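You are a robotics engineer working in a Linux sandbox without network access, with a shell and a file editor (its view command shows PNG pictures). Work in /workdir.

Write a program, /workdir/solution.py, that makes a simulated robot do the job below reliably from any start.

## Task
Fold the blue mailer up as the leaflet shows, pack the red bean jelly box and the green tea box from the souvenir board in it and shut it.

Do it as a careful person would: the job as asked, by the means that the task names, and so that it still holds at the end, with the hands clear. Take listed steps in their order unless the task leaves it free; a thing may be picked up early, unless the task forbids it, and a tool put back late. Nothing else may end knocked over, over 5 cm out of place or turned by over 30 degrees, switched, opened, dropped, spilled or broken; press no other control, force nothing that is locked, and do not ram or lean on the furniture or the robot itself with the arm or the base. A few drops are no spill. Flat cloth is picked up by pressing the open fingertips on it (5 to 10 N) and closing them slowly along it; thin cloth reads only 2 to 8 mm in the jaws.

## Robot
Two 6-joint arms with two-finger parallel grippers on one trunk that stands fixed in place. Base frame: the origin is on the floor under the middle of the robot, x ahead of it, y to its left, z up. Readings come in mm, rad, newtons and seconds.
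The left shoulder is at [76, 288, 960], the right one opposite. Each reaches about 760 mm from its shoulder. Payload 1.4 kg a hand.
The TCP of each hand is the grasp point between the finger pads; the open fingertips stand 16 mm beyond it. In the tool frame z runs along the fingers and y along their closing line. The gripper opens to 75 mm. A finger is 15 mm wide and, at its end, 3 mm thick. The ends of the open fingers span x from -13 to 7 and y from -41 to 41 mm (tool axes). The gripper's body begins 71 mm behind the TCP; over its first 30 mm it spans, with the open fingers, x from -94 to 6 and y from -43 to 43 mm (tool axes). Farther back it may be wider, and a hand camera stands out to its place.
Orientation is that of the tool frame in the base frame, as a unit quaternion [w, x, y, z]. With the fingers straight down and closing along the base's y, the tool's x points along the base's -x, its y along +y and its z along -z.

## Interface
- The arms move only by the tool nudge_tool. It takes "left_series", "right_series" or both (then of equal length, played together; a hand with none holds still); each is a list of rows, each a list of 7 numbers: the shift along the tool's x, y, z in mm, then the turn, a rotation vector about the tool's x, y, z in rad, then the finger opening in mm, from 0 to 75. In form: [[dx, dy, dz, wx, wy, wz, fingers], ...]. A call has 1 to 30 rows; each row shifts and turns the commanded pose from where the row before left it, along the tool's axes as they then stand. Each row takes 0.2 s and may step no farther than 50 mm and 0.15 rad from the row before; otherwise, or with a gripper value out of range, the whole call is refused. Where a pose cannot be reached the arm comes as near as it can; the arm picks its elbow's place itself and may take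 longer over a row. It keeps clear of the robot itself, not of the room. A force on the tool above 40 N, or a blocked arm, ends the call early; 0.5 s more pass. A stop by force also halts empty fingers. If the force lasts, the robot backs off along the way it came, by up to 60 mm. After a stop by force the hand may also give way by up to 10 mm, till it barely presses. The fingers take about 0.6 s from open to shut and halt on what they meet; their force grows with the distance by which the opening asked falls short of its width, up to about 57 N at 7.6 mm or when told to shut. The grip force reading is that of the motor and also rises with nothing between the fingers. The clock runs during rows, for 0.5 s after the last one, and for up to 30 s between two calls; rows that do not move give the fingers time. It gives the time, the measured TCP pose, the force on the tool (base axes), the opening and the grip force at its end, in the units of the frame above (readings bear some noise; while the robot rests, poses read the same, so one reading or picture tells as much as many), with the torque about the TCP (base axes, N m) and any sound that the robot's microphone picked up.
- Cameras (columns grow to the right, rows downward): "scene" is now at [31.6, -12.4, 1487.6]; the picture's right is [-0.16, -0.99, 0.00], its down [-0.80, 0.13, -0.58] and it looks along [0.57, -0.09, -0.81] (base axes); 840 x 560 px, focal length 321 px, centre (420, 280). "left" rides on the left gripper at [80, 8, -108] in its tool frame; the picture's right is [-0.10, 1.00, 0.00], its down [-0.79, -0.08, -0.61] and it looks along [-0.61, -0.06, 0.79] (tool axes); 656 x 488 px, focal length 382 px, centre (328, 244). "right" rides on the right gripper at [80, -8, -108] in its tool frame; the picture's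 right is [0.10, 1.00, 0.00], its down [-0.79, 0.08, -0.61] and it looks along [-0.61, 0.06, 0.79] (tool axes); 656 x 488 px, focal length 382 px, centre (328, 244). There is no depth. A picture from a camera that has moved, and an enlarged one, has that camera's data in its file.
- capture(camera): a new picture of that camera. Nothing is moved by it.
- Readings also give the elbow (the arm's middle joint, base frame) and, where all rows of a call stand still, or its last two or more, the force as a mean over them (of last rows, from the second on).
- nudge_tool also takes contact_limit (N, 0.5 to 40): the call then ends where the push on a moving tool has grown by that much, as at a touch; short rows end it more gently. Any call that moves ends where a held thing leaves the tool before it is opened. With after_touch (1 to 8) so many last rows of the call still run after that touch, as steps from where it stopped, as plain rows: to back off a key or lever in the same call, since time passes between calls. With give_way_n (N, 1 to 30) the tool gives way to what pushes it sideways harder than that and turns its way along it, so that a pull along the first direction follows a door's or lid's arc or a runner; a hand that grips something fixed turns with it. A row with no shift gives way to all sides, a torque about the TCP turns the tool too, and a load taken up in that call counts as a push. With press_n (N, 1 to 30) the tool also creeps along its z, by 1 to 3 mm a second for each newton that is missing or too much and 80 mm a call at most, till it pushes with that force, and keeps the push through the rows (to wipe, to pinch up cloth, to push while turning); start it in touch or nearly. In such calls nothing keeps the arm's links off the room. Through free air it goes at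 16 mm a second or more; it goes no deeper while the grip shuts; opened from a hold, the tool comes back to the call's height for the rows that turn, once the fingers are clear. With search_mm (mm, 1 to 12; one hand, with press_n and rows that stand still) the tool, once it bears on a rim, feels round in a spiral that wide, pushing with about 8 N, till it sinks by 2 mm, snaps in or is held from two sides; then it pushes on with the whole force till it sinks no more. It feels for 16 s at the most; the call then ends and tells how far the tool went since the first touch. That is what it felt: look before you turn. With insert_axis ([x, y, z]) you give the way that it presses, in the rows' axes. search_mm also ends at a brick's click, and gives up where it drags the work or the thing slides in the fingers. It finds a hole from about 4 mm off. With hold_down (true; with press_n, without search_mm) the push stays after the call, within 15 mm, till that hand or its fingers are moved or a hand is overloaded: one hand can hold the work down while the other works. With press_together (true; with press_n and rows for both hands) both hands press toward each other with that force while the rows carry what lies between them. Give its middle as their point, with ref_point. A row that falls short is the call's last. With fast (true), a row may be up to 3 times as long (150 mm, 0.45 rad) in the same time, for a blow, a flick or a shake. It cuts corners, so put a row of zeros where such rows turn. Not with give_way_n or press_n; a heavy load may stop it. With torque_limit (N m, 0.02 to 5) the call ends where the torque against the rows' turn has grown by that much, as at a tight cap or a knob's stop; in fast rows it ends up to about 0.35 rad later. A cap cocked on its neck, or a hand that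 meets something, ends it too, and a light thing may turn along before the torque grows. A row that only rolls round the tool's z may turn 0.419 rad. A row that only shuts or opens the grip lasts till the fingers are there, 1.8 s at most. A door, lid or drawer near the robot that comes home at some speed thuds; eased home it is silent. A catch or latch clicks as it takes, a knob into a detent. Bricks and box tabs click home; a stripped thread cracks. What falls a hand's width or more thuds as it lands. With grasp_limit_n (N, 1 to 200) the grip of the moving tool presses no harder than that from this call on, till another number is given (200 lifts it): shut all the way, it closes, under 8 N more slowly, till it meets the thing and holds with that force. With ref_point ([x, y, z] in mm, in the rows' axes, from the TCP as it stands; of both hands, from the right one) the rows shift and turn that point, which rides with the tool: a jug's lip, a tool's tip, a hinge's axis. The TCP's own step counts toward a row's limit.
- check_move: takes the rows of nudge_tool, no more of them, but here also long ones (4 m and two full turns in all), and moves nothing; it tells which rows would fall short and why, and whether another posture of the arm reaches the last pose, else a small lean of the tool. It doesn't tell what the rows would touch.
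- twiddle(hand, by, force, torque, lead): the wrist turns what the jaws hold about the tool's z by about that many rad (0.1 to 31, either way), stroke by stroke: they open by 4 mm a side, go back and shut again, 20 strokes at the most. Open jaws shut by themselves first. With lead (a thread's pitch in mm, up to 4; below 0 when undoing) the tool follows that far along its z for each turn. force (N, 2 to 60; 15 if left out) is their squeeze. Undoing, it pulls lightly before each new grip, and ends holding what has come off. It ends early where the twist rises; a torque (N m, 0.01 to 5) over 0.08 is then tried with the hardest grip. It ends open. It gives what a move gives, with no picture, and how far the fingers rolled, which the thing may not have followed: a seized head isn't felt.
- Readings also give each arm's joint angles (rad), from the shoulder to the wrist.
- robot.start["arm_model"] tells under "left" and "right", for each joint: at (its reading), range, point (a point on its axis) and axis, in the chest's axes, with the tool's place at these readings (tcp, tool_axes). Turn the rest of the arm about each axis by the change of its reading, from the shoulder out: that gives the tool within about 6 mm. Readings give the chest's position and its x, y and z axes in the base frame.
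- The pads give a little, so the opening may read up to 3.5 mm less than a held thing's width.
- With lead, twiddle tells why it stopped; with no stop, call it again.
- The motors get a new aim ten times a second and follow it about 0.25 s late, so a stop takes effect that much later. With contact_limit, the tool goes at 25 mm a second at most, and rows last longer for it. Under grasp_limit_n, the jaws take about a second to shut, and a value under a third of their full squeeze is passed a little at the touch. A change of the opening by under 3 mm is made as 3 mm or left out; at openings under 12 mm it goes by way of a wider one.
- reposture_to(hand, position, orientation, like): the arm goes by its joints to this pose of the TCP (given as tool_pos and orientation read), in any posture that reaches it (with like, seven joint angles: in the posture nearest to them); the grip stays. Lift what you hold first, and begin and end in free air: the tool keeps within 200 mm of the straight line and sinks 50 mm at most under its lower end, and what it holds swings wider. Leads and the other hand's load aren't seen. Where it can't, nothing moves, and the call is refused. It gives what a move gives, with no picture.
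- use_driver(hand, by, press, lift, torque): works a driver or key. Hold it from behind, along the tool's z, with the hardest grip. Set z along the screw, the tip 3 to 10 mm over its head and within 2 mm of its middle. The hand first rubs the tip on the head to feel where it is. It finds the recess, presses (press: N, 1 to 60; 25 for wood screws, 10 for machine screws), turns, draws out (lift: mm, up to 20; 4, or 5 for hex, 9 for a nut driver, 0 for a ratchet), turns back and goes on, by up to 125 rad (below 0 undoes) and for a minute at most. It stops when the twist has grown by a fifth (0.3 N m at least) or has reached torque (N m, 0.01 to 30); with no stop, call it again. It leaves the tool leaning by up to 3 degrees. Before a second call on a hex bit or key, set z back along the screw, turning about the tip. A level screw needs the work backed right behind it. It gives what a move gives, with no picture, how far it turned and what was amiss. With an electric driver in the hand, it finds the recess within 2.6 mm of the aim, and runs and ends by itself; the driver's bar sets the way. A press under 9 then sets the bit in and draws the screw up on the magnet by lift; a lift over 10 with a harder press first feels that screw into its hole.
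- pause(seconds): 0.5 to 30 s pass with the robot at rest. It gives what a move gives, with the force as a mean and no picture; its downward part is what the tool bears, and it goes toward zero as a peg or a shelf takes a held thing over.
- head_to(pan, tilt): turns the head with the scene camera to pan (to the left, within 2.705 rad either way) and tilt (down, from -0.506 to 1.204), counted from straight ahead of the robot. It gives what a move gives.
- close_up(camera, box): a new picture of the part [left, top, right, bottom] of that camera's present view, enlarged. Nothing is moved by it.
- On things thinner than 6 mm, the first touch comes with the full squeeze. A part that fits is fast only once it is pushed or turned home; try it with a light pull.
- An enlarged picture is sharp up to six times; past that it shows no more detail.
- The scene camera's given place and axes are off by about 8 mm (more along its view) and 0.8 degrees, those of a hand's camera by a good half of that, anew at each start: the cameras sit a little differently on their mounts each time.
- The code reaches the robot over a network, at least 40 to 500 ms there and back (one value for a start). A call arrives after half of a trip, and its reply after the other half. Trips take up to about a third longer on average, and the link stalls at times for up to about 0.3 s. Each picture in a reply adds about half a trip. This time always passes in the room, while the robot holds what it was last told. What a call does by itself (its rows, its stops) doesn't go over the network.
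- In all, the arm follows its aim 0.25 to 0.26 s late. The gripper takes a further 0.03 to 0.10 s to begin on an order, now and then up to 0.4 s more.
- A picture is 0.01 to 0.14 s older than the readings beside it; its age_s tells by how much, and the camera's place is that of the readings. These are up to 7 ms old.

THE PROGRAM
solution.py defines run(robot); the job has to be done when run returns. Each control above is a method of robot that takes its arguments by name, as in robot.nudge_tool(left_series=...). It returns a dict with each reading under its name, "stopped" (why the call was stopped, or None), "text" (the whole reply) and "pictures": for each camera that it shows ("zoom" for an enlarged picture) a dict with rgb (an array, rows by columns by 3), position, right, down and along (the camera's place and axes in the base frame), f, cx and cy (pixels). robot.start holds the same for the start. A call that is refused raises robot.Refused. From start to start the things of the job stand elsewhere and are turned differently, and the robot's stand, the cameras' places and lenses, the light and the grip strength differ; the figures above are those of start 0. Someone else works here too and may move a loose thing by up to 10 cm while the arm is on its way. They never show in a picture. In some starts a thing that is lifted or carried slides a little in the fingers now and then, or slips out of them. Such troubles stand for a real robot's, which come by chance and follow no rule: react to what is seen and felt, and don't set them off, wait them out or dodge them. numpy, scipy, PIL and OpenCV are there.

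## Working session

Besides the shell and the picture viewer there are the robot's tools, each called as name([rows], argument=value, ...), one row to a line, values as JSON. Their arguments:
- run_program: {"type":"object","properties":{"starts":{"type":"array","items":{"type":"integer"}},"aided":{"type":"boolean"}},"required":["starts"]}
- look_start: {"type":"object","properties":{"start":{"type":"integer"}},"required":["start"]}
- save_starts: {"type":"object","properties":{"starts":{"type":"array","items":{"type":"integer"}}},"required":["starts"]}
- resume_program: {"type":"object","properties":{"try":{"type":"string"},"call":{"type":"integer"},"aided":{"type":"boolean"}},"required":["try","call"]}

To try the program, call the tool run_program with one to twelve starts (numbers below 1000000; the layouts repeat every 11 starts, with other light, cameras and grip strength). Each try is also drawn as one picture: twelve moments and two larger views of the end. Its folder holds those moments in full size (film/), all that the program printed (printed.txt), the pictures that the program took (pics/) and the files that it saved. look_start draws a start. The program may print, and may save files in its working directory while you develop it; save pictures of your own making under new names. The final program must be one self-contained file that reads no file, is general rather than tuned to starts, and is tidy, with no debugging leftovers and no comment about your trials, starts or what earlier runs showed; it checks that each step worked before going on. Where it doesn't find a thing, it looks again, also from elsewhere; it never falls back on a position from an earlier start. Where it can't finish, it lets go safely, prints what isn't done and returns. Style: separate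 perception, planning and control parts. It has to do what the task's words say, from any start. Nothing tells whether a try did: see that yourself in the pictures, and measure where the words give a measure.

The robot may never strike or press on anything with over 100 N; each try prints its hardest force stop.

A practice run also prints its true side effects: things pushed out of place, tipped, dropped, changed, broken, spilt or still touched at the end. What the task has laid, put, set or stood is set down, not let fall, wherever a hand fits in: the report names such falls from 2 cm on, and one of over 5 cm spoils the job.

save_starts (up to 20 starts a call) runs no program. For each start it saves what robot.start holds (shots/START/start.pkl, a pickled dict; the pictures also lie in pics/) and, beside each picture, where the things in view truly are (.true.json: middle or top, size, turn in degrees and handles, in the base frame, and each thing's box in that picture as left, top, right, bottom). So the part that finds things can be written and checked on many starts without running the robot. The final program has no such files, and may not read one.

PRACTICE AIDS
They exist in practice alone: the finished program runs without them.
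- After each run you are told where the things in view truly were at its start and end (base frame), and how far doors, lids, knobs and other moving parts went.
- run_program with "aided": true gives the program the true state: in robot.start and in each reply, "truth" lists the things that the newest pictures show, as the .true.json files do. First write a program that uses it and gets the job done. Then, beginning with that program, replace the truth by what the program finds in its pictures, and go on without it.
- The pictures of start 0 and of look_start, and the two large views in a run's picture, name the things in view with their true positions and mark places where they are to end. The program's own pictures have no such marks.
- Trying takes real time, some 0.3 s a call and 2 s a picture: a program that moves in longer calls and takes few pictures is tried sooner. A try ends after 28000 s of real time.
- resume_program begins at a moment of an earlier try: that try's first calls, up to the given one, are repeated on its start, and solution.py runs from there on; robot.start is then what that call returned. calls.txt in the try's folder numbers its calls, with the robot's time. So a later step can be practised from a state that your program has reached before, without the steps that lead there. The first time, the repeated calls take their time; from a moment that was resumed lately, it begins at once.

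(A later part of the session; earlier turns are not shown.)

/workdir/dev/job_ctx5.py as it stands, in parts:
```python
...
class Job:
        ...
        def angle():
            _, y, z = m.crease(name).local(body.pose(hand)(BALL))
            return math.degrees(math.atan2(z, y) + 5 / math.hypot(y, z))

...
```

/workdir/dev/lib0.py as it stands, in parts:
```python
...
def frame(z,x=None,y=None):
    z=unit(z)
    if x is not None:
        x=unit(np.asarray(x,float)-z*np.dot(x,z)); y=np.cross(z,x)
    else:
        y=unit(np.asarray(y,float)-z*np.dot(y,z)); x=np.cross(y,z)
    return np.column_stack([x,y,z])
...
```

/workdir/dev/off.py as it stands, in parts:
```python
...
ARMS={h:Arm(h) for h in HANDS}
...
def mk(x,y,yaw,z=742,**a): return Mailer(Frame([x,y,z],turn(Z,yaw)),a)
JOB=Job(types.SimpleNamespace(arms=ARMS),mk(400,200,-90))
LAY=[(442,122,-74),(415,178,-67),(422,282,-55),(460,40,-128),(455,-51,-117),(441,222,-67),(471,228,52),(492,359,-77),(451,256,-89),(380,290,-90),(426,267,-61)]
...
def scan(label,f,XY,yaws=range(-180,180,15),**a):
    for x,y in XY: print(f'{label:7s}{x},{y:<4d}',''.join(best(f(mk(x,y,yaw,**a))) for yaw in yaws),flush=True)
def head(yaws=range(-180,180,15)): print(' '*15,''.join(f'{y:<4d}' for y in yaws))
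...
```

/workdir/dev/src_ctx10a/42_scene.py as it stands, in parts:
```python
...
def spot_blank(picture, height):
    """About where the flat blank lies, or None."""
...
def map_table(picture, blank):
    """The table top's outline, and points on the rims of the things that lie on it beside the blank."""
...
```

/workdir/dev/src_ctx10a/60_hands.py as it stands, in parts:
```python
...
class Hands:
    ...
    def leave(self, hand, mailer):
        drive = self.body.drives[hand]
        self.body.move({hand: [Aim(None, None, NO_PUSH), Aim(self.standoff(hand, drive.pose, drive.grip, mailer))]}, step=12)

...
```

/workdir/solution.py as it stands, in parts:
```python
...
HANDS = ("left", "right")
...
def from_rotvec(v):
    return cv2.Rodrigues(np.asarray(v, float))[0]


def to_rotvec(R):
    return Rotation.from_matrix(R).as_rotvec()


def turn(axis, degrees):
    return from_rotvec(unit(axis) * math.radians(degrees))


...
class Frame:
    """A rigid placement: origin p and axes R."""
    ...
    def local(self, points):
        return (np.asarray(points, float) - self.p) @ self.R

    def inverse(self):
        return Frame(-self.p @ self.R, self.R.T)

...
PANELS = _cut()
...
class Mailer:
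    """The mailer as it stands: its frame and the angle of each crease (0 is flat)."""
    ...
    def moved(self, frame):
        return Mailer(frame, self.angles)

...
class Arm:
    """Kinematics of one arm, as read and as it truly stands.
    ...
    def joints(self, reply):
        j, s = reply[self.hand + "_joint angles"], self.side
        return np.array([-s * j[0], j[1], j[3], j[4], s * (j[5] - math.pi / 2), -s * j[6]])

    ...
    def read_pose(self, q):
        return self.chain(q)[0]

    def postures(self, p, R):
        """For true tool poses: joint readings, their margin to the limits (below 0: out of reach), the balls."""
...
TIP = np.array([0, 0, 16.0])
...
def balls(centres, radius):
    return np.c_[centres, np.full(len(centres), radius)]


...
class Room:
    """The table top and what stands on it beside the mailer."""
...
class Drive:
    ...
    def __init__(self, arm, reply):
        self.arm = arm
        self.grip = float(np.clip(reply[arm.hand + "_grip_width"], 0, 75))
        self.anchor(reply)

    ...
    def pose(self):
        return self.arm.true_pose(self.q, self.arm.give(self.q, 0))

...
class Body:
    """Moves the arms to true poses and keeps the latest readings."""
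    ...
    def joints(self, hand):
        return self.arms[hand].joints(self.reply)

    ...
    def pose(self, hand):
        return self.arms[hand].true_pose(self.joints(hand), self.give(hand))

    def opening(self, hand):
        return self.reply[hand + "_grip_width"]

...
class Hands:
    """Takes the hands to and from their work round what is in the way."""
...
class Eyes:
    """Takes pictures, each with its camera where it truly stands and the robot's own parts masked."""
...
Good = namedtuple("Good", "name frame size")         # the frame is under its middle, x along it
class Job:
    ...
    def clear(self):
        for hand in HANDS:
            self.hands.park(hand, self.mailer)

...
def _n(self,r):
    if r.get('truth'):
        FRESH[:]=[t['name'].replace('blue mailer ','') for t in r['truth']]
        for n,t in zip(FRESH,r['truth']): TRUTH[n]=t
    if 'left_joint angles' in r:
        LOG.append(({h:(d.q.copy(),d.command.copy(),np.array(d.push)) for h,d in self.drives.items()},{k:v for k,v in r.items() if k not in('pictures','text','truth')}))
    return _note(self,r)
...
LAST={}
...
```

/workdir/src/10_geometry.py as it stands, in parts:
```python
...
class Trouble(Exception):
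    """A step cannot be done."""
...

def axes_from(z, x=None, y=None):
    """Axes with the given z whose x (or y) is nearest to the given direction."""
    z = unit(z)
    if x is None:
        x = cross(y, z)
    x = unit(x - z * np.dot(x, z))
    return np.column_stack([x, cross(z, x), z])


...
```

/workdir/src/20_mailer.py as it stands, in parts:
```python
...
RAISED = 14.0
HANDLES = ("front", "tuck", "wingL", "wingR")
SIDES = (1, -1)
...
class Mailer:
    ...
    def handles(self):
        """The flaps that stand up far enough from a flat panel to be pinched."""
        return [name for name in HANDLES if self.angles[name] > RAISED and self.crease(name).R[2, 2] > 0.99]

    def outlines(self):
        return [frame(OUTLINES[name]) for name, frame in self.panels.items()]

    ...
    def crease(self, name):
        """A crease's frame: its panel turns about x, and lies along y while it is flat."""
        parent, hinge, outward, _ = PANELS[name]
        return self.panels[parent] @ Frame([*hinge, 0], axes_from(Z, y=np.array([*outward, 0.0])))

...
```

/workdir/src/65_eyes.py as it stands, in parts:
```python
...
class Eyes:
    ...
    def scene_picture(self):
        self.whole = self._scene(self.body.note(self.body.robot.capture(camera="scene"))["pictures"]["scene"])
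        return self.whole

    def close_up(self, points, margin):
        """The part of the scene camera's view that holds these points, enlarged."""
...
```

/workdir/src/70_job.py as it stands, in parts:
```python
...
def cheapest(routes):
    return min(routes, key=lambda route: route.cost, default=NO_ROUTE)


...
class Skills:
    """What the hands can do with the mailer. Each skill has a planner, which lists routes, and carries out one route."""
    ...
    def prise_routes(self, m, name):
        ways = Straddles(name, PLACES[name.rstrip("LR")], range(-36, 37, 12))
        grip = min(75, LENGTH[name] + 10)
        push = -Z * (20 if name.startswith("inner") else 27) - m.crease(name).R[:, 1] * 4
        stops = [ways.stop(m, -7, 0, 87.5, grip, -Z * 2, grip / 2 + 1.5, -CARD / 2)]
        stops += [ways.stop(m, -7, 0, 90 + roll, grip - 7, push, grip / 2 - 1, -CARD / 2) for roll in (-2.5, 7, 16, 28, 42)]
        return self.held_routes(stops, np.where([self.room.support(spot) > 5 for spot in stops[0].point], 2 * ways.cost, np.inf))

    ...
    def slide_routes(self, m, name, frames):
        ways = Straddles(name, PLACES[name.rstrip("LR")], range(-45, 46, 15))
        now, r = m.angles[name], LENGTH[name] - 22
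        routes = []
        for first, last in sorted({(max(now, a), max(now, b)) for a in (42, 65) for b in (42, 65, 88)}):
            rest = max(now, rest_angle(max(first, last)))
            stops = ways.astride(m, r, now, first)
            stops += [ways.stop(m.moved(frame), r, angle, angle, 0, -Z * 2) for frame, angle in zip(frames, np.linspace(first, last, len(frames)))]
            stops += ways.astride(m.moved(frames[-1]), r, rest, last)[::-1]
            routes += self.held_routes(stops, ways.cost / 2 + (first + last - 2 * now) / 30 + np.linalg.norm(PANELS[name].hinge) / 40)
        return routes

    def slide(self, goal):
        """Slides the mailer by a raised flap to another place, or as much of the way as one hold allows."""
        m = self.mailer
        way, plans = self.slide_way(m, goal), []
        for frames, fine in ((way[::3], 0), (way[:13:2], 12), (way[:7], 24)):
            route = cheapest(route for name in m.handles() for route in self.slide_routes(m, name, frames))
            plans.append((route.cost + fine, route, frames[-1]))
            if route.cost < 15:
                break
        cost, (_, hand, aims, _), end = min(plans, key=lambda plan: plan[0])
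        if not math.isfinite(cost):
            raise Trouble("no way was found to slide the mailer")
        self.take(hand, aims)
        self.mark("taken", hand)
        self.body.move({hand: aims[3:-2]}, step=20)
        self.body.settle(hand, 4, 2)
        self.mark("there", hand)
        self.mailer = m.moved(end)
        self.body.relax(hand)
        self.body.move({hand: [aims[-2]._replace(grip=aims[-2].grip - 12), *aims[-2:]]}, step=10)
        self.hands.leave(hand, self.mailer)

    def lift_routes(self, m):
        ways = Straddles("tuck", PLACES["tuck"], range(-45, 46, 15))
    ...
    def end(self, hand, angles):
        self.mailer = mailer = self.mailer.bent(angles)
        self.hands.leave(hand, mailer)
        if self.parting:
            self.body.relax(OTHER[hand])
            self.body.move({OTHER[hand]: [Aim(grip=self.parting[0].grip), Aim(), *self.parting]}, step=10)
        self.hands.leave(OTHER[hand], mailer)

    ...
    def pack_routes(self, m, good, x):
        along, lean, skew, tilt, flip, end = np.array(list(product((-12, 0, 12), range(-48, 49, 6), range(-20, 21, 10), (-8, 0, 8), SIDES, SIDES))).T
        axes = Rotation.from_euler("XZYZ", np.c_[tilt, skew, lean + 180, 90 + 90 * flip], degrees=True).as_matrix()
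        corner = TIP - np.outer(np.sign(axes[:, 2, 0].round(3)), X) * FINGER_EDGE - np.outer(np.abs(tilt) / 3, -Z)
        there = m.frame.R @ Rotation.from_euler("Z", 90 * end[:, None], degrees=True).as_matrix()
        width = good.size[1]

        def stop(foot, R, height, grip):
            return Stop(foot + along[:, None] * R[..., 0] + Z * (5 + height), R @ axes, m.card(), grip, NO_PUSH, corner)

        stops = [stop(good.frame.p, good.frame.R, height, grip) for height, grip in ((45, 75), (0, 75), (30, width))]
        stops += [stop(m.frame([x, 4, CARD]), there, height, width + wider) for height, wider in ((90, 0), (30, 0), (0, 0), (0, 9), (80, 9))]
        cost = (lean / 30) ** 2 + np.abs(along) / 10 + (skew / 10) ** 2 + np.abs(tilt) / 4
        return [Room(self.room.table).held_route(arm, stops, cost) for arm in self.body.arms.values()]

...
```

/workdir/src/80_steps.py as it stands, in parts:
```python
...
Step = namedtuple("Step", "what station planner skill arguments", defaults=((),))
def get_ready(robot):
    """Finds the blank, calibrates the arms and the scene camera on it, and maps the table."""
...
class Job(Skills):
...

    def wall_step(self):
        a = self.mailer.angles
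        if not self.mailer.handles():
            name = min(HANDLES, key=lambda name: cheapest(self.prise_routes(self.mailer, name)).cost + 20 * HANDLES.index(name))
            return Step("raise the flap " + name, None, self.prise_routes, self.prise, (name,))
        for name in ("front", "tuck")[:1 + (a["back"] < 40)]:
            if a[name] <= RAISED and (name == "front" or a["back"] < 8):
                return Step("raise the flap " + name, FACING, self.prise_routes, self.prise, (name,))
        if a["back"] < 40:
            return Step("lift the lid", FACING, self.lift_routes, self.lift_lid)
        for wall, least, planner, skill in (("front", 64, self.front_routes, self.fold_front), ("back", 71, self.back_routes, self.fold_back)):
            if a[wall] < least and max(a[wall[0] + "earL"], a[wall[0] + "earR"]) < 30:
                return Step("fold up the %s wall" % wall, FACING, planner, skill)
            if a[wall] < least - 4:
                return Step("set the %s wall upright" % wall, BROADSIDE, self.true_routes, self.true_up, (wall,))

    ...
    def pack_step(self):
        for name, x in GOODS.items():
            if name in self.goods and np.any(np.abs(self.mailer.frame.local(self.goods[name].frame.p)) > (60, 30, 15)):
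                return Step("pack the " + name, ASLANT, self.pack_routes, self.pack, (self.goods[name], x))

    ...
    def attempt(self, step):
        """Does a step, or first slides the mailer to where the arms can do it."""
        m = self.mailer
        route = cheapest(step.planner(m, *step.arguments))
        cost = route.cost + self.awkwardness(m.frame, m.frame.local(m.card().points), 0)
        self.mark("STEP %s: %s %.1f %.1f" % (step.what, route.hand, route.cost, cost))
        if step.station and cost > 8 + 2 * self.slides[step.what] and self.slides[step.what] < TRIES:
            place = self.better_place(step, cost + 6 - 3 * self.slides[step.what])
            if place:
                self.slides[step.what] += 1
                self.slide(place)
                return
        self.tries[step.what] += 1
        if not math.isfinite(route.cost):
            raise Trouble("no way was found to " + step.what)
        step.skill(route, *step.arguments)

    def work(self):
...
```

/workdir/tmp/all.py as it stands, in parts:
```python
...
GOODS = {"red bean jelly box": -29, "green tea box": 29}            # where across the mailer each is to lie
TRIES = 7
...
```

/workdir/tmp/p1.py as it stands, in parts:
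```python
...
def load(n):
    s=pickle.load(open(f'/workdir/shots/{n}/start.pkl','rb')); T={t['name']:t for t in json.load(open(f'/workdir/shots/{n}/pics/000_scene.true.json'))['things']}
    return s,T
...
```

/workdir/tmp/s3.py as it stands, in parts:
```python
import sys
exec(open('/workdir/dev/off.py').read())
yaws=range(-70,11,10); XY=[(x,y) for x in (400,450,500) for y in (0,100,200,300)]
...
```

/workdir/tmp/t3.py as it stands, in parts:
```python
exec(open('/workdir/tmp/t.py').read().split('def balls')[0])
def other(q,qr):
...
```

```bash
cd /workdir && df -h . | tail -1 && du -sh runs && cat > dev/aid.py <<'E'


# ---- dev helpers
import pickle, sys, os, types, time, glob, traceback
np.set_printoptions(precision=1, suppress=True, linewidth=200)
TRUTH={}; FRESH=[]; DEV=dict(G=Frame(),cap=2600,marks=True,hist=[],t0=time.time()); LAST={}
SHORT={'front wall':'front','back wall':'back','lid':'lid','tuck flap':'tuck'}
for w,s in (('left','L'),('right','R')):
    SHORT.update({w+' front ear':'fear'+s,w+' back ear':'bear'+s,w+' outer wall':'outer'+s,w+' wall top':'top'+s,w+' inner wall':'inner'+s,w+' lid wing':'wing'+s})
_print=print
def log(*a):
    with open('log.txt','a') as f: _print(*a,file=f)
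def print(*a): log('PRINT',*a); DEV['hist'].append('!')
class Halt(BaseException): pass
class Counted:
    def __init__(s,robot,n=0): s._r=robot; s.n=n; s.start=robot.start; s.Refused=robot.Refused; s.see(robot.start)
    def see(s,r):
        if r.get('truth'):
            FRESH[:]=[t['name'].replace('blue mailer ','') for t in r['truth']]
            for n,t in zip(FRESH,r['truth']): TRUTH[n]=t
        s.t=r.get('time_s',0)
    def __getattr__(s,k):
        f=getattr(s._r,k)
        def g(**kw):
            s.n+=1; r=f(**kw); s.see(r)
            if r.get('heard'): log('  SOUND',s.n,r['heard'])
            if r.get('stopped'): log('  STOP',s.n,str(r['stopped'])[:90])
            return r
        return g
def which_start(): return int(os.getcwd().rsplit('start',1)[1].split('_')[0])
def yaw_of(F): return math.degrees(math.atan2(F.R[1,0],F.R[0,0]))
def truth_mailer():
    t=TRUTH['blue mailer']; M=Frame(np.array(t['centre'])-[0,0,1.5],turn(Z,t['yaw']))
    A=[(SHORT[n],TRUTH[n]) for n in FRESH if n in SHORT and PANELS[SHORT[n]].parent=='floor']
    if len(A)>1:
        a=np.array([PANELS[n].hinge for n,_ in A]+[(0,0)]); w=np.array([p['pivot'][:2] for _,p in A]+[t['centre'][:2]])
        za=(a-a.mean(0))@[1,1j]; zw=(w-w.mean(0))@[1,1j]; R=turn(Z,np.degrees(np.angle((zw*za.conj()).sum())))
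        M=Frame([*(w.mean(0)-R[:2,:2]@a.mean(0)),M.p[2]],R)
    return Mailer(DEV['G']@M,{SHORT[n]:TRUTH[n]['now'] for n in TRUTH if n in SHORT})
def true_good(n):
    t=TRUTH[n]; return Good(n,DEV['G']@Frame(np.array(t['centre'])-Z*t['size'][2]/2,turn(Z,t['yaw'])),t['size'])
def state(tag):
    t=TRUTH['blue mailer']; now={SHORT[n]:TRUTH[n]['now'] for n in FRESH if n in SHORT}
    now.update(x=t['centre'][0],y=t['centre'][1],yaw=t['yaw'],tilt=t.get('tilt',0))
    for n in GOODS:
        if n in TRUTH: now.update({n[0]+k:v for k,v in zip('xyzwt',[*TRUTH[n]['centre'],TRUTH[n]['yaw'],TRUTH[n].get('tilt',0)])})
    ch={k:v for k,v in now.items() if abs(v-LAST.get(k,0))>1.4}; LAST.update(ch)
    log(tag,' '.join(f"{k}={v:.0f}" for k,v in sorted(ch.items())))
def _mark(self,tag,hand=None,name=None,pic=False):
    b=self.body; r=b.robot
    if tag.startswith('STEP'):
        log(tag,f'#{r.n} t={r.t:.0f}'); w=tag[5:].split(':')[0].split(); DEV['hist'].append(w[0][:4]+'-'+(w[-1] if w[-1] not in('wall','box','flap','in','upright') else w[2][:5])); return
    if not DEV['marks'] or not TRUTH or not hand: return log(' ',tag)
    r.capture(camera=hand); seen=set(FRESH)
    if pic: self.eyes.close_up(self.mailer.frame([0,0,60]),170)
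    elif name and not any(SHORT.get(n)==name for n in seen): r.capture(camera='scene')
    FRESH[:]=seen|set(FRESH)
    state(f"  {tag} #{r.n} {self.mailer.frame.local(b.pose(hand)(TIP)).round().astype(int)} g{b.opening(hand):.0f}/{b.reply[hand+'_grasp_force']:.0f}")
Skills.mark=_mark
_slide=Skills.slide
def _s(self,goal):
    log(f'  SLIDE {goal.p[:2]} {yaw_of(goal):.0f}'); DEV['hist'][-1]='~'; return _slide(self,goal)
Skills.slide=_s
def packed(pic):
    return dict(p=pic.camera.p,R=pic.camera.R,f=pic.f,centre=pic.centre,hidden=cv2.imencode('.png',pic.hidden)[1])
def flat(m): return (m.frame.p.copy(),m.frame.R,dict(m.angles))
def keep(kind,job,pic,**more):
    n=job.body.robot.n
    pickle.dump(dict(pic=packed(pic),n=n,true=flat(truth_mailer()) if TRUTH else None,guess=flat(job.mailer),fresh=[SHORT.get(x,x) for x in FRESH],latched=set(job.latched),
        goods={g:(true_good(g).frame.p,true_good(g).frame.R,true_good(g).size) for g in GOODS if g in TRUTH},last=DEV['hist'][-1:],outline=job.room.outline,**more),open(f'{kind}_{n:04d}.pkl','wb'))
def aided_look(self):
    self.clear(); pic=self.eyes.close_up(np.vstack(self.mailer.outlines()),45); keep('look',self,pic)
    m=truth_mailer(); m.frame.p[2]=self.room.table; self.mailer=m.moved(m.frame); state('LOOK')
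    if not self.goods or len(self.latched)==2 and self.pack_step():
        self.eyes.scene_picture(); keep('wide',self,self.eyes.whole)
        keep('goods',self,self.eyes.close_up([true_good(n).frame.p for n in GOODS],70))
        self.goods={n:true_good(n) for n in GOODS}
    checkpoint(self)
def _mod():
    m=types.ModuleType(__name__); m.__dict__.update(globals()); sys.modules['<run_path>']=m
def checkpoint(job):
    _mod(); r=job.body.robot; job.body.robot=None; job.body.reply={k:v for k,v in job.body.reply.items() if k!='pictures'}; rgb=job.eyes.whole.rgb; job.eyes.whole.rgb=None
    pickle.dump((job,TRUTH,DEV['G']),open(f'ck_{r.n}.pkl','wb')); job.body.robot=r; job.eyes.whole.rgb=rgb
    if r.t>DEV['cap']: raise Halt
def resume(robot,run,n):
    _mod(); job,T,DEV['G']=pickle.load(open(glob.glob(f'/workdir/runs/{run}*/ck_{n}.pkl')[0],'rb')); TRUTH.update(T); job.body.robot=Counted(robot,n); return job
def begin(robot):
    robot=Counted(robot); M=truth_mailer().frame if TRUTH else None
    job=get_ready(robot)
    if M:
        DEV['G']=job.mailer.frame@M.inverse(); log('READY',job.mailer.frame.p-M.p,round(yaw_of(DEV['G']),2),robot.t,'askew',job.eyes.askew.p,np.degrees(to_rotvec(job.eyes.askew.R)))
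    return job
E
cat > dev/tail.py <<'E'

_run=run
def run(robot):
    try: _run(robot); _print('DONE',end=' ')
    except BaseException as e:
        _print('EXC',repr(e)[:200],[(f.name,f.lineno) for f in traceback.extract_tb(e.__traceback__)][2:])
    _print(' '.join(DEV['hist']),f'cpu {time.process_time():.0f} wall {time.time()-DEV["t0"]:.0f}')
E
cat > dev/mk.sh <<'E'
#!/bin/bash
cd /workdir; cat src/[1-8]*.py dev/aid.py "$@" dev/tail.py > solution.py; python -m py_compile solution.py
E
cat > dev/e40.py <<'E'
Job.look=aided_look; TRIES=4
def run(robot):
    begin(robot).work()
E
cat > dev/mock.py <<'E'
# kinematic dry run of the whole job: python dev/mock.py start...
import sys,os,time,glob,json,pickle,traceback
ARGS=sys.argv[1:]
for f in sorted(glob.glob('/workdir/src/[1-8]*.py'))+['/workdir/dev/aid.py']: exec(compile(open(f).read(),f,'exec'))
os.chdir('/workdir/tmp'); print=_print
class Mock:
    class Refused(Exception): pass
    def __init__(s,n):
        s.start=pickle.load(open(f'/workdir/shots/{n}/start.pkl','rb')); s.r=dict(s.start); s.arms={h:Arm(h) for h in HANDS}; s.t=0; s.n=0
        for t in json.load(open(f'/workdir/shots/{n}/pics/000_scene.true.json'))['things']: TRUTH[t['name'].replace('blue mailer ','')]=t
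    def nudge_tool(s,**k):
        s.n+=1; s.t+=0.7+0.2*max(len(k.get(h+'_series',[])) for h in HANDS); s.r=dict(s.r,stopped=None)
        for h,a in s.arms.items():
            P=a.read_pose(a.joints(s.r)); assert len(k.get(h+'_series',[]))<=30
            for r in k.get(h+'_series',[]):
                assert np.linalg.norm(r[:3])<=50 and np.linalg.norm(r[3:6])<=.15 and 0<=r[6]<=75,r
                P=P@Frame(r[:3],from_rotvec(r[3:6])); q,m,_=a.postures(P.p[None],P.R[None]); q=q[0]; z=a.side
                if m[0]<-0.02: print('  MOCK beyond limit',h,s.n,m,q)
                s.r[h+'_joint angles']=[-z*q[0],q[1],0,q[2],q[3],z*q[4]+math.pi/2,-z*q[5]]; s.r[h+'_grip_width']=max(r[6],2)
        return s.r
    def capture(s,**k): return s.r
    def pause(s,seconds): s.t+=seconds; return s.r
def begin(robot):
    b=Body(robot); e=Eyes(b); m=truth_mailer(); p=e.scene_picture(); F=spot_blank(p,m.frame.p[2])
    if F: p.camera=m.frame@F.inverse()@p.camera
    o,rims=map_table(p,m); k=np.argmax(o[:,1]-3*o[:,0]); o=cv2.convexHull(np.vstack([o,[[950,max(650,o[k,1])],[o[k,0]+30,max(650,o[k,1])]]]).astype(np.float32))[:,0]
    room=Room(m.frame.p[2],o); room.things=balls(rims+Z*8,0); job=Job(e,Hands(b,room),m); job.goods={n:true_good(n) for n in GOODS}; return job
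def mark(s,tag,*a,**k):
    if tag.startswith('STEP'):
        w,c=tag[5:].split(':'); w=w.split(); c=c.split(); print(f"{w[0][:3]}-{w[-1][:5]}:{c[0][0]}{float(c[1]):.0f}"+(f'+{float(c[2])-float(c[1]):.0f}' if float(c[2])>float(c[1])+1 else ''),end=' ',flush=True)
Skills.mark=mark; Job.look=lambda s:s.clear()
def _s(s,g): print(f'({g.p[0]:.0f},{g.p[1]:.0f},{yaw_of(g):.0f})',end=' '); _slide(s,g)
Skills.slide=_s
_pack=Skills.pack
def _p(s,route,good,x): s.goods[good.name]=good._replace(frame=s.mailer.frame@Frame([x,4,3],turn(Z,90)))
Skills.pack=_p
Body.clicked=property(lambda s:True,lambda s,v:None); Body.miss=lambda s,h:np.zeros(3); TRIES=5
for n in ARGS:
    r=Mock(int(n)); t=time.time(); print('start',n,end=' ')
    try: begin(r).work(); print('ok',end=' ')
    except Exception as e: print('EXC',repr(e)[:200],[(f.name,f.lineno) for f in traceback.extract_tb(e.__traceback__)][1:])
    print(f'{r.n} calls {r.t:.0f}s cpu {time.time()-t:.0f}')
E
export OMP_NUM_THREADS=1; timeout 560 python dev/mock.py 0 1 2 3 4 5 > tmp/a.txt 2>&1 & timeout 560 python dev/mock.py 6 7 8 9 10 > tmp/b.txt 2>&1; wait; cut -c1-900 tmp/a.txt tmp/b.txt
```

```text
/dev/vda        252G  2.7G   79G   4% /
1.1G	runs
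start 0 rai-front:l3 rai-tuck:linf (450,130,-28) rai-tuck:l1 lif-lid:l5 fol-wall:l5 fol-wall:l4 fol-bearL:l12 (410,125,-89) fol-bearL:l1 fol-bearR:r1 fol-fearL:l-0 fol-fearR:r-0 rai-L:l3 rol-L:l5 rai-R:r2 rol-R:r1 EXC ValueError('Expected axis specification to be a non-empty string of upto 3 characters, got XZYZ') [('work', 141), ('attempt', 121), ('pack_routes', 434), ('scipy.spatial.transform._rotation.Rotation.from_euler', 1413)]
257 calls 639s cpu 21
start 1 rai-front:l1 rai-tuck:linf (420,155,-28) rai-tuck:l0 lif-lid:l5 fol-wall:l5 fol-wall:l4 fol-bearL:l12 (410,125,-89) fol-bearL:l1 fol-bearR:r1 fol-fearL:l-0 fol-fearR:r-0 rai-L:l3 rol-L:l5 rai-R:r2 rol-R:r1 EXC ValueError('Expected axis specification to be a non-empty string of upto 3 characters, got XZYZ') [('work', 141), ('attempt', 121), ('pack_routes', 434), ('scipy.spatial.transform._rotation.Rotation.from_euler', 1413)]
250 calls 622s cpu 16
start 2 rai-front:l0 rai-tuck:linf (420,180,-28) rai-tuck:l0 lif-lid:l5 fol-wall:l5 fol-wall:l4 fol-bearL:l9 (395,125,-89) fol-bearL:l1 fol-bearR:r1 fol-fearL:l-0 fol-fearR:r-0 rai-L:l3 rol-L:l5 rai-R:r2 rol-R:r1 EXC ValueError('Expected axis specification to be a non-empty string of upto 3 characters, got XZYZ') [('work', 141), ('attempt', 121), ('pack_routes', 434), ('scipy.spatial.transform._rotation.Rotation.from_euler', 1413)]
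250 calls 615s cpu 16
start 3 rai-front:r1 rai-tuck:r12 (450,105,-28) rai-tuck:l1 lif-lid:l5 fol-wall:l5 fol-wall:l4 fol-bearL:l7 fol-bearR:linf (425,100,-89) fol-bearR:r1 fol-fearL:l-0 fol-fearR:r-0 rai-L:l2 rol-L:l4 rai-R:r2 rol-R:r1 EXC ValueError('Expected axis specification to be a non-empty string of upto 3 characters, got XZYZ') [('work', 141), ('attempt', 121), ('pack_routes', 434), ('scipy.spatial.transform._rotation.Rotation.from_euler', 1413)]
255 calls 630s cpu 17
start 4 rai-front:r1 rai-tuck:linf (450,80,-28) rai-tuck:l0 lif-lid:l6 fol-wall:l7 fol-wall:l4 fol-bearL:l4 fol-bearR:linf (425,100,-89) fol-bearR:r1 fol-fearL:l-0 fol-fearR:r-0 rai-L:l2 rol-L:l4 rai-R:r2 rol-R:r1 EXC ValueError('Expected axis specification to be a non-empty string of upto 3 characters, got XZYZ') [('work', 141), ('attempt', 121), ('pack_routes', 434), ('scipy.spatial.transform._rotation.Rotation.from_euler', 1413)]
253 calls 627s cpu 18
start 5 rai-front:l2 rai-tuck:linf (435,155,-28) rai-tuck:l0 lif-lid:l5 fol-wall:l5 fol-wall:l4 fol-bearL:l10 (410,125,-89) fol-bearL:l1 fol-bearR:r1 fol-fearL:l-0 fol-fearR:r-0 rai-L:l3 rol-L:l5 rai-R:r2 rol-R:r1 EXC ValueError('Expected axis specification to be a non-empty string of upto 3 characters, got XZYZ') [('work', 141), ('attempt', 121), ('pack_routes', 434), ('scipy.spatial.transform._rotation.Rotation.from_euler', 1413)]
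251 calls 620s cpu 16
start 6 rai-front:l0 rai-tuck:l0 lif-lid:linf (420,180,-21) lif-lid:l5 fol-wall:l5 fol-wall:l7 fol-bearL:linf (380,225,-96) fol-bearL:l1 fol-bearR:r1 fol-fearL:l-0 fol-fearR:r1 rai-L:l5 rol-L:l16 (365,225,-89) rol-L:l5 rai-R:r2 rol-R:r2 EXC ValueError('Expected axis specification to be a non-empty string of upto 3 characters, got XZYZ') [('work', 141), ('attempt', 121), ('pack_routes', 434), ('scipy.spatial.transform._rotation.Rotation.from_euler', 1413)]
266 calls 650s cpu 27
start 7 rai-wingL:l12 rai-front:linf (435,155,-28) rai-front:l0 rai-tuck:l0 lif-lid:l5 fol-wall:l5 fol-wall:l4 fol-bearL:linf (440,250,-82) fol-bearL:l1 fol-bearR:r2 fol-fearL:l1 fol-fearR:r-0 rai-L:l4 rol-L:l6 rai-R:r12 (410,275,-89) rai-R:r2 rol-R:r19 (410,150,-89) rol-R:r1 EXC ValueError('Expected axis specification to be a non-empty string of upto 3 characters, got XZYZ') [('work', 141), ('attempt', 121), ('pack_routes', 434), ('scipy.spatial.transform._rotation.Rotation.from_euler', 1413)]
281 calls 679s cpu 19
start 8 rai-front:l8 rai-tuck:linf (480,130,-28) rai-tuck:l1 lif-lid:l7 fol-wall:l5 fol-wall:l6 fol-bearL:l2 fol-bearR:linf (425,200,-89) fol-bearR:r1 fol-fearL:l0 fol-fearR:r-0 rai-L:l4 rol-L:l5 rai-R:r3 rol-R:r1 EXC ValueError('Expected axis specification to be a non-empty string of upto 3 characters, got XZYZ') [('work', 141), ('attempt', 121), ('pack_routes', 434), ('scipy.spatial.transform._rotation.Rotation.from_euler', 1413)]
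256 calls 633s cpu 16
start 9 rai-front:l1 rai-tuck:linf (405,280,-28) Trying to raise the flap tuck: no way was found to slide the mailer
rai-tuck:linf (405,280,-28) Trying to raise the flap tuck: no way was found to slide the mailer
rai-tuck:linf (405,280,-28) Trying to raise the flap tuck: no way was found to slide the mailer
rai-tuck:linf (405,280,-28) Trying to raise the flap tuck: no way was found to slide the mailer
rai-tuck:linf (405,280,-28) Trying to raise the flap tuck: no way was found to slide the mailer
rai-tuck:linf Trying to raise the flap tuck: no way was found to raise the flap tuck
rai-tuck:linf Trying to raise the flap tuck: no way was found to raise the flap tuck
rai-tuck:linf Trying to raise the flap tuck: no way was found to raise the flap tuck
rai-tuck:linf Trying to raise the flap tuck: no way was found to raise the flap tuck
rai-tuck:linf Trying to raise the flap tuck: no way was found to raise the flap tuck
EXC Trouble('could not raise the flap tuck') [('work', 139)]
91 calls 116s cpu 4
start 10 rai-front:l1 rai-tuck:linf (435,230,-21) rai-tuck:l0 lif-lid:l5 fol-wall:l5 fol-wall:linf (405,255,-35) fol-wall:l5 fol-bearL:l14 (395,125,-96) fol-bearL:l0 fol-bearR:r1 fol-fearL:l-0 fol-fearR:r-0 rai-L:l4 rol-L:l5 rai-R:r3 rol-R:r1 EXC ValueError('Expected axis specification to be a non-empty string of upto 3 characters, got XZYZ') [('work', 141), ('attempt', 121), ('pack_routes', 434), ('scipy.spatial.transform._rotation.Rotation.from_euler', 1413)]
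258 calls 625s cpu 31
```

```bash
cd /workdir && cat > dev/sub.py <<'E'
def sub(p,*pairs):
    s=open(p).read()
    for a,b in pairs:
        assert s.count(a)==1,(a,s.count(a))
        s=s.replace(a,b)
    open(p,'w').write(s)
def cut(p,a,b,new):
    s=open(p).read(); i=s.index(a); j=s.index(b,i) if b else len(s); open(p,'w').write(s[:i]+new+s[j:])
E
python - <<'E'
exec(open('dev/sub.py').read())
sub('src/70_job.py',('''        axes = Rotation.from_euler("XZYZ", np.c_[tilt, skew, lean + 180, 90 + 90 * flip], degrees=True).as_matrix()
''','''        axes = turns(X, tilt) @ turns(Z, skew) @ turns(Y, lean + 180) @ turns(Z, 90 + 90 * flip)
'''),('Rotation.from_euler("Z", 90 * end[:, None], degrees=True).as_matrix()','turns(Z, 90 * end)'),
('for a in (42, 65) for b in (42, 65, 88)','for a in (42, 62, 80) for b in (42, 65, 88)'),
('''as much of the way as one hold allows."""''','''as much of the way as one hold allows; tells if it did."""'''),
('''            raise Trouble("no way was found to slide the mailer")''','''            return False'''),
('''*aims[-2:]]}, step=10)
        self.hands.leave(hand, self.mailer)
''','''*aims[-2:]]}, step=10)
        self.hands.leave(hand, self.mailer)
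        return True
'''))
sub('src/10_geometry.py',('def axes_from(','''def turns(axis, degrees):
    return Rotation.from_rotvec(np.outer(degrees, axis), degrees=True).as_matrix()


def axes_from('''))
sub('src/80_steps.py',('''    def wall_step(self):
        a = self.mailer.angles
        if not self.mailer.handles():
            name = min(HANDLES, key=lambda name: cheapest(self.prise_routes(self.mailer, name)).cost + 20 * HANDLES.index(name))
            return Step("raise the flap " + name, None, self.prise_routes, self.prise, (name,))
''','''    def handle_step(self):
        """Raises one more flap by which the mailer can be slid."""
        m = self.mailer

        def cost(name):
            if name in m.handles() or m.crease(name).R[2, 2] < 0.99:
                return math.inf
            return cheapest(self.prise_routes(m, name)).cost + HANDLES[name] + 4 * self.tries["raise the flap " + name]

        name = min(HANDLES, key=cost)
        return Step("raise the flap " + name, None, self.prise_routes, self.prise, (name,))

    def wall_step(self):
        a = self.mailer.angles
        if not self.mailer.handles():
            return self.handle_step()
'''),('''                self.slide(place)
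''','''                if not self.slide(place):
                    self.attempt(self.handle_step())
'''))
sub('src/20_mailer.py',('HANDLES = ("front", "tuck", "wingL", "wingR")','HANDLES = {"front": 0, "tuck": 6, "wingL": 14, "wingR": 14, "fearL": 20, "fearR": 20}        # with what each costs to raise'))
E
export OMP_NUM_THREADS=1; timeout 560 python dev/mock.py 0 3 4 5 2 1 > tmp/a.txt 2>&1 & timeout 560 python dev/mock.py 6 7 8 9 10 > tmp/b.txt 2>&1; wait; sed -E 's/lif-lid.*rai-R/.../' tmp/a.txt tmp/b.txt | cut -c1-600
```

```text
start 0 rai-front:l3 rai-tuck:linf (450,130,-28) rai-tuck:l1 lif-lid:l5 fol-wall:l5 fol-wall:l4 fol-bearL:l12 (410,125,-89) rai-front:linf Trying to fold in the ear bearL: no way was found to raise the flap front
fol-bearL:l1 fol-bearR:r1 fol-fearL:l-0 fol-fearR:r-0 rai-L:l3 rol-L:l5 rai-R:r2 rol-R:r1 pac-box:r3 pac-box:r3 fol-wingL:l3 fol-wingR:r2 ben-flap:l1 tuc-in:l4 shu-lid:l0 ok 352 calls 871s cpu 27
start 3 rai-front:r1 rai-tuck:r12 (450,105,-28) rai-tuck:l1 lif-lid:l5 fol-wall:l5 fol-wall:l4 fol-bearL:l7 fol-bearR:linf (425,100,-89) rai-front:linf Trying to fold in the ear bearR: no way was found to raise the flap front
fol-bearR:r1 fol-fearL:l-0 fol-fearR:r-0 rai-L:l2 rol-L:l4 rai-R:r2 rol-R:r1 pac-box:r2 pac-box:r3 fol-wingL:l3 fol-wingR:r2 ben-flap:l1 tuc-in:l5 shu-lid:l0 ok 350 calls 864s cpu 22
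start 4 rai-front:r1 rai-tuck:linf (450,80,-28) rai-tuck:l0 lif-lid:l6 fol-wall:l7 fol-wall:l4 fol-bearL:l4 fol-bearR:linf (425,100,-89) rai-front:linf Trying to fold in the ear bearR: no way was found to raise the flap front
fol-bearR:r1 fol-fearL:l-0 fol-fearR:r-0 rai-L:l2 rol-L:l4 rai-R:r2 rol-R:r1 pac-box:r2 pac-box:r3 fol-wingL:l3 fol-wingR:r2 ben-flap:l1 tuc-in:l5 shu-lid:l0 ok 347 calls 858s cpu 22
start 5 rai-front:l2 rai-tuck:linf (435,155,-28) rai-tuck:l0 lif-lid:l5 fol-wall:l5 fol-wall:l4 fol-bearL:l10 (410,125,-89) rai-front:linf Trying to fold in the ear bearL: no way was found to raise the flap front
fol-bearL:l1 fol-bearR:r1 fol-fearL:l-0 fol-fearR:r-0 rai-L:l3 rol-L:l5 rai-R:r2 rol-R:r1 pac-box:r3 pac-box:r5 fol-wingL:l3 fol-wingR:r2 ben-flap:l1 tuc-in:l4 shu-lid:l0 ok 346 calls 851s cpu 22
start 2 rai-front:l0 rai-tuck:linf (420,180,-28) rai-tuck:l0 lif-lid:l5 fol-wall:l5 fol-wall:l4 fol-bearL:l9 (395,125,-89) rai-front:linf Trying to fold in the ear bearL: no way was found to raise the flap front
fol-bearL:l1 fol-bearR:r1 fol-fearL:l-0 fol-fearR:r-0 rai-L:l3 rol-L:l5 rai-R:r2 rol-R:r1 pac-box:r3 pac-box:r3 fol-wingL:l3 fol-wingR:r2 ben-flap:l1 tuc-in:l4 shu-lid:l0 ok 347 calls 861s cpu 24
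start 1 rai-front:l1 rai-tuck:linf (420,155,-28) rai-tuck:l0 lif-lid:l5 fol-wall:l5 fol-wall:l4 fol-bearL:l12 (410,125,-89) rai-front:linf Trying to fold in the ear bearL: no way was found to raise the flap front
fol-bearL:l1 fol-bearR:r1 fol-fearL:l-0 fol-fearR:r-0 rai-L:l3 rol-L:l5 rai-R:r2 rol-R:r1 pac-box:r3 pac-box:r3 fol-wingL:l3 fol-wingR:r2 ben-flap:l1 tuc-in:l4 shu-lid:l0 ok 346 calls 859s cpu 23
start 6 rai-front:l0 rai-tuck:l0 lif-lid:linf (420,180,-21) rai-wingR:l2 lif-lid:l5 fol-wall:l5 fol-wall:l7 fol-bearL:linf (380,225,-96) rai-front:linf Trying to fold in the ear bearL: no way was found to raise the flap front
fol-bearL:l1 fol-bearR:r2 fol-fearL:l-0 fol-fearR:r1 rai-L:l5 rol-L:l16 (365,225,-89) rai-front:linf Trying to roll the side wall L: no way was found to raise the flap front
rol-L:l5 rai-R:r2 rol-R:r3 pac-box:l4 pac-box:r20 (405,120,-62) rai-front:linf Trying to pack the green tea box: no way was found to raise the flap front
pac-box:l12 (435,120,-69) rai-front:linf Trying to pack the red bean jelly box: no way was found to raise the flap front
pac-box:l1 pac-box:r2 fol-wingL:l3 fol-wingR:r2 ben-flap:l1 tuc-in:l3 shu-lid:l0 ok 411 calls 975s cpu 36
start 7 rai-fearL:l0 rai-front:linf (435,155,-28) rai-front:l0 rai-tuck:l0 lif-lid:l5 fol-wall:l5 fol-wall:l4 fol-bearL:l10 (440,250,-82) rai-front:linf Trying to fold in the ear bearL: no way was found to raise the flap front
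fol-bearL:l1 fol-bearR:r2 fol-fearL:l1 fol-fearR:r-0 rai-L:l4 rol-L:l5 rai-R:r12 (410,275,-89) rai-front:linf Trying to raise the side wall R: no way was found to raise the flap front
rai-R:r2 rol-R:r19 (410,150,-89) rai-front:linf Trying to roll the side wall R: no way was found to raise the flap front
rol-R:r1 pac-box:r4 pac-box:r3 fol-wingL:l3 fol-wingR:r2 ben-flap:l0 tuc-in:l3 shu-lid:l0 ok 389 calls 916s cpu 24
start 8 rai-front:l8 rai-tuck:linf (480,130,-28) rai-tuck:l1 lif-lid:l7 fol-wall:l5 fol-wall:l6 fol-bearL:l2 fol-bearR:linf (425,200,-89) rai-front:linf Trying to fold in the ear bearR: no way was found to raise the flap front
fol-bearR:r1 fol-fearL:l0 fol-fearR:r-0 rai-L:l4 rol-L:l5 rai-R:r3 rol-R:r1 pac-box:l2 pac-box:r19 (450,120,-69) rai-front:linf Trying to pack the green tea box: no way was found to raise the flap front
pac-box:l20 (435,145,-76) rai-front:linf Trying to pack the red bean jelly box: no way was found to raise the flap front
pac-box:l4 pac-box:r3 fol-wingL:l3 fol-wingR:r3 ben-flap:l1 tuc-in:l3 shu-lid:l0 ok 387 calls 928s cpu 26
start 9 rai-front:l1 rai-tuck:linf (405,280,-28) rai-tuck:l1 lif-lid:l7 fol-wall:l4 fol-wall:linf (390,280,-28) rai-front:l0 fol-wall:l4 fol-wall:l6 fol-bearL:linf (395,225,-110) rai-front:linf Trying to fold in the ear bearL: no way was found to raise the flap front
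fol-bearL:l3 fol-bearR:r2 fol-fearL:l-0 fol-fearR:r2 rai-L:l5 rol-L:l5 rai-R:r22 (380,250,-103) rai-front:linf Trying to raise the side wall R: no way was found to raise the flap front
rai-R:r3 rol-R:r10 (380,200,-89) rai-front:linf Trying to roll the side wall R: no way was found to raise the flap front
rol-R:r2 pac-box:r7 pac-box:l3 fol-wingL:l3 fol-wingR:r2 ben-flap:l1 tuc-in:l4 shu-lid:l0 ok 423 calls 1012s cpu 43
start 10 rai-front:l1 rai-tuck:linf (435,230,-21) rai-tuck:l0 lif-lid:l5 fol-wall:l5 fol-wall:linf (405,255,-35) rai-front:l1 fol-wall:l4 fol-wall:l5 fol-bearL:l14 (395,125,-96) rai-front:linf Trying to fold in the ear bearL: no way was found to raise the flap front
fol-bearL:l0 fol-bearR:r1 fol-fearL:l-0 fol-fearR:r-0 rai-L:l4 rol-L:l5 rai-R:r3 rol-R:r1 pac-box:r3 pac-box:r30 (405,195,-62) rai-front:linf Trying to pack the green tea box: no way was found to raise the flap front
pac-box:l2 fol-wingL:l3 fol-wingR:r2 ben-flap:l0 tuc-in:l3 shu-lid:l0 ok 393 calls 944s cpu 39
```

```bash
cd /workdir && sed -i "s/end=' '); _slide(s,g)/end=' '); o=s.mailer.frame; ok=_slide(s,g); s.goods={n:g._replace(frame=s.mailer.frame@o.inverse()@g.frame) if np.linalg.norm(g.frame.p-o.p)<60 else g for n,g in s.goods.items()}; return ok/" dev/mock.py && python - <<'E'
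exec(open('dev/sub.py').read())
sub('dev/off.py',("JOB=Job(types.SimpleNamespace(arms=ARMS),mk(400,200,-90))","JOB=Job(None,Hands(types.SimpleNamespace(arms=ARMS),Room(742)),mk(400,200,-90))"),('[1-9]','[1-8]'))
E
cat > tmp/s4.py <<'E'
exec(open('/workdir/dev/off.py').read())
yaws=range(-50,21,7); XY=[(x,y) for x in (390,420,450) for y in (230,280,330)]
head(yaws); wh=Skills.with_holder
scan('back',JOB.back_routes,XY,yaws,front=78,back=62)
Skills.with_holder=lambda s,m,r,*a:r
scan('nohold',JOB.back_routes,XY[1::3],yaws,front=78,back=62)
Skills.with_holder=lambda s,m,r,stops,spots,f:wh(s,m,r,stops,spots+[(x*side,y,3) for side in SIDES for x,y in((135,-46),(185,-38),(215,-38))],f)
scan('more',JOB.back_routes,XY,yaws,front=78,back=62)
E
OMP_NUM_THREADS=1 python tmp/s4.py
```

```text
                -50 -43 -36 -29 -22 -15 -8  -1  6   13  20  
back   390,230  l6  l6  l5  l5  l8  l12  .   .   .   .  l17 
back   390,280  l22 l8  l6  l6  l13  .   .   .   .   .  l15 
back   390,330   .   .  l8  l17  .   .   .   .   .   .  l18 
back   420,230  l7  l6  l5  l5  l13  .   .   .   .  l21 l9  
back   420,280   .  l8  l6  l9   .   .   .   .   .   .  l8  
back   420,330   .   .  l12 l18  .   .   .   .   .   .  l7  
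back   450,230  l8  l6  l5  l9   .   .   .  l15 l10 l4  l3  
back   450,280   .  l9  l10 l16  .   .   .  l24 l16 l5  l3  
back   450,330   .   .  l18  .   .   .   .   .  l19 l6  l3  
nohold 390,280  l17 l2  l0  l0  l0  l0  l0  l0  l0  l0  l0  
nohold 420,280   .  l2  l0  l0  l0  l0  l0  l0  l0  l0  l0  
nohold 450,280   .  l3  l0  l0  l0  l0  l0  l0  l0  l0  l0  
more   390,230  l3  l3  l3  l3  l3  l3  l4   .   .   .  l11 
more   390,280  l20 l5  l3  l3  l3  l3   .   .   .   .  l11 
more   390,330   .   .  l5  l3  l4  l11  .   .   .   .  l9  
more   420,230  l4  l3  l3  l3  l3  l3  l10 l7  l3  l3  l3  
more   420,280   .  l5  l3  l3  l3  l7   .  l9  l4  l3  l3  
more   420,330   .   .  l5  l3  l9   .   .  l24 l6  l3  l3  
more   450,230  l5  l3  l3  l3  l3  l6  l3  l3  l3  l3  l3  
more   450,280   .  l5  l3  l3  l5  l10 l3  l3  l3  l3  l3  
more   450,330   .   .  l6  l5   .   .  l9  l6  l3  l3  l3  
```

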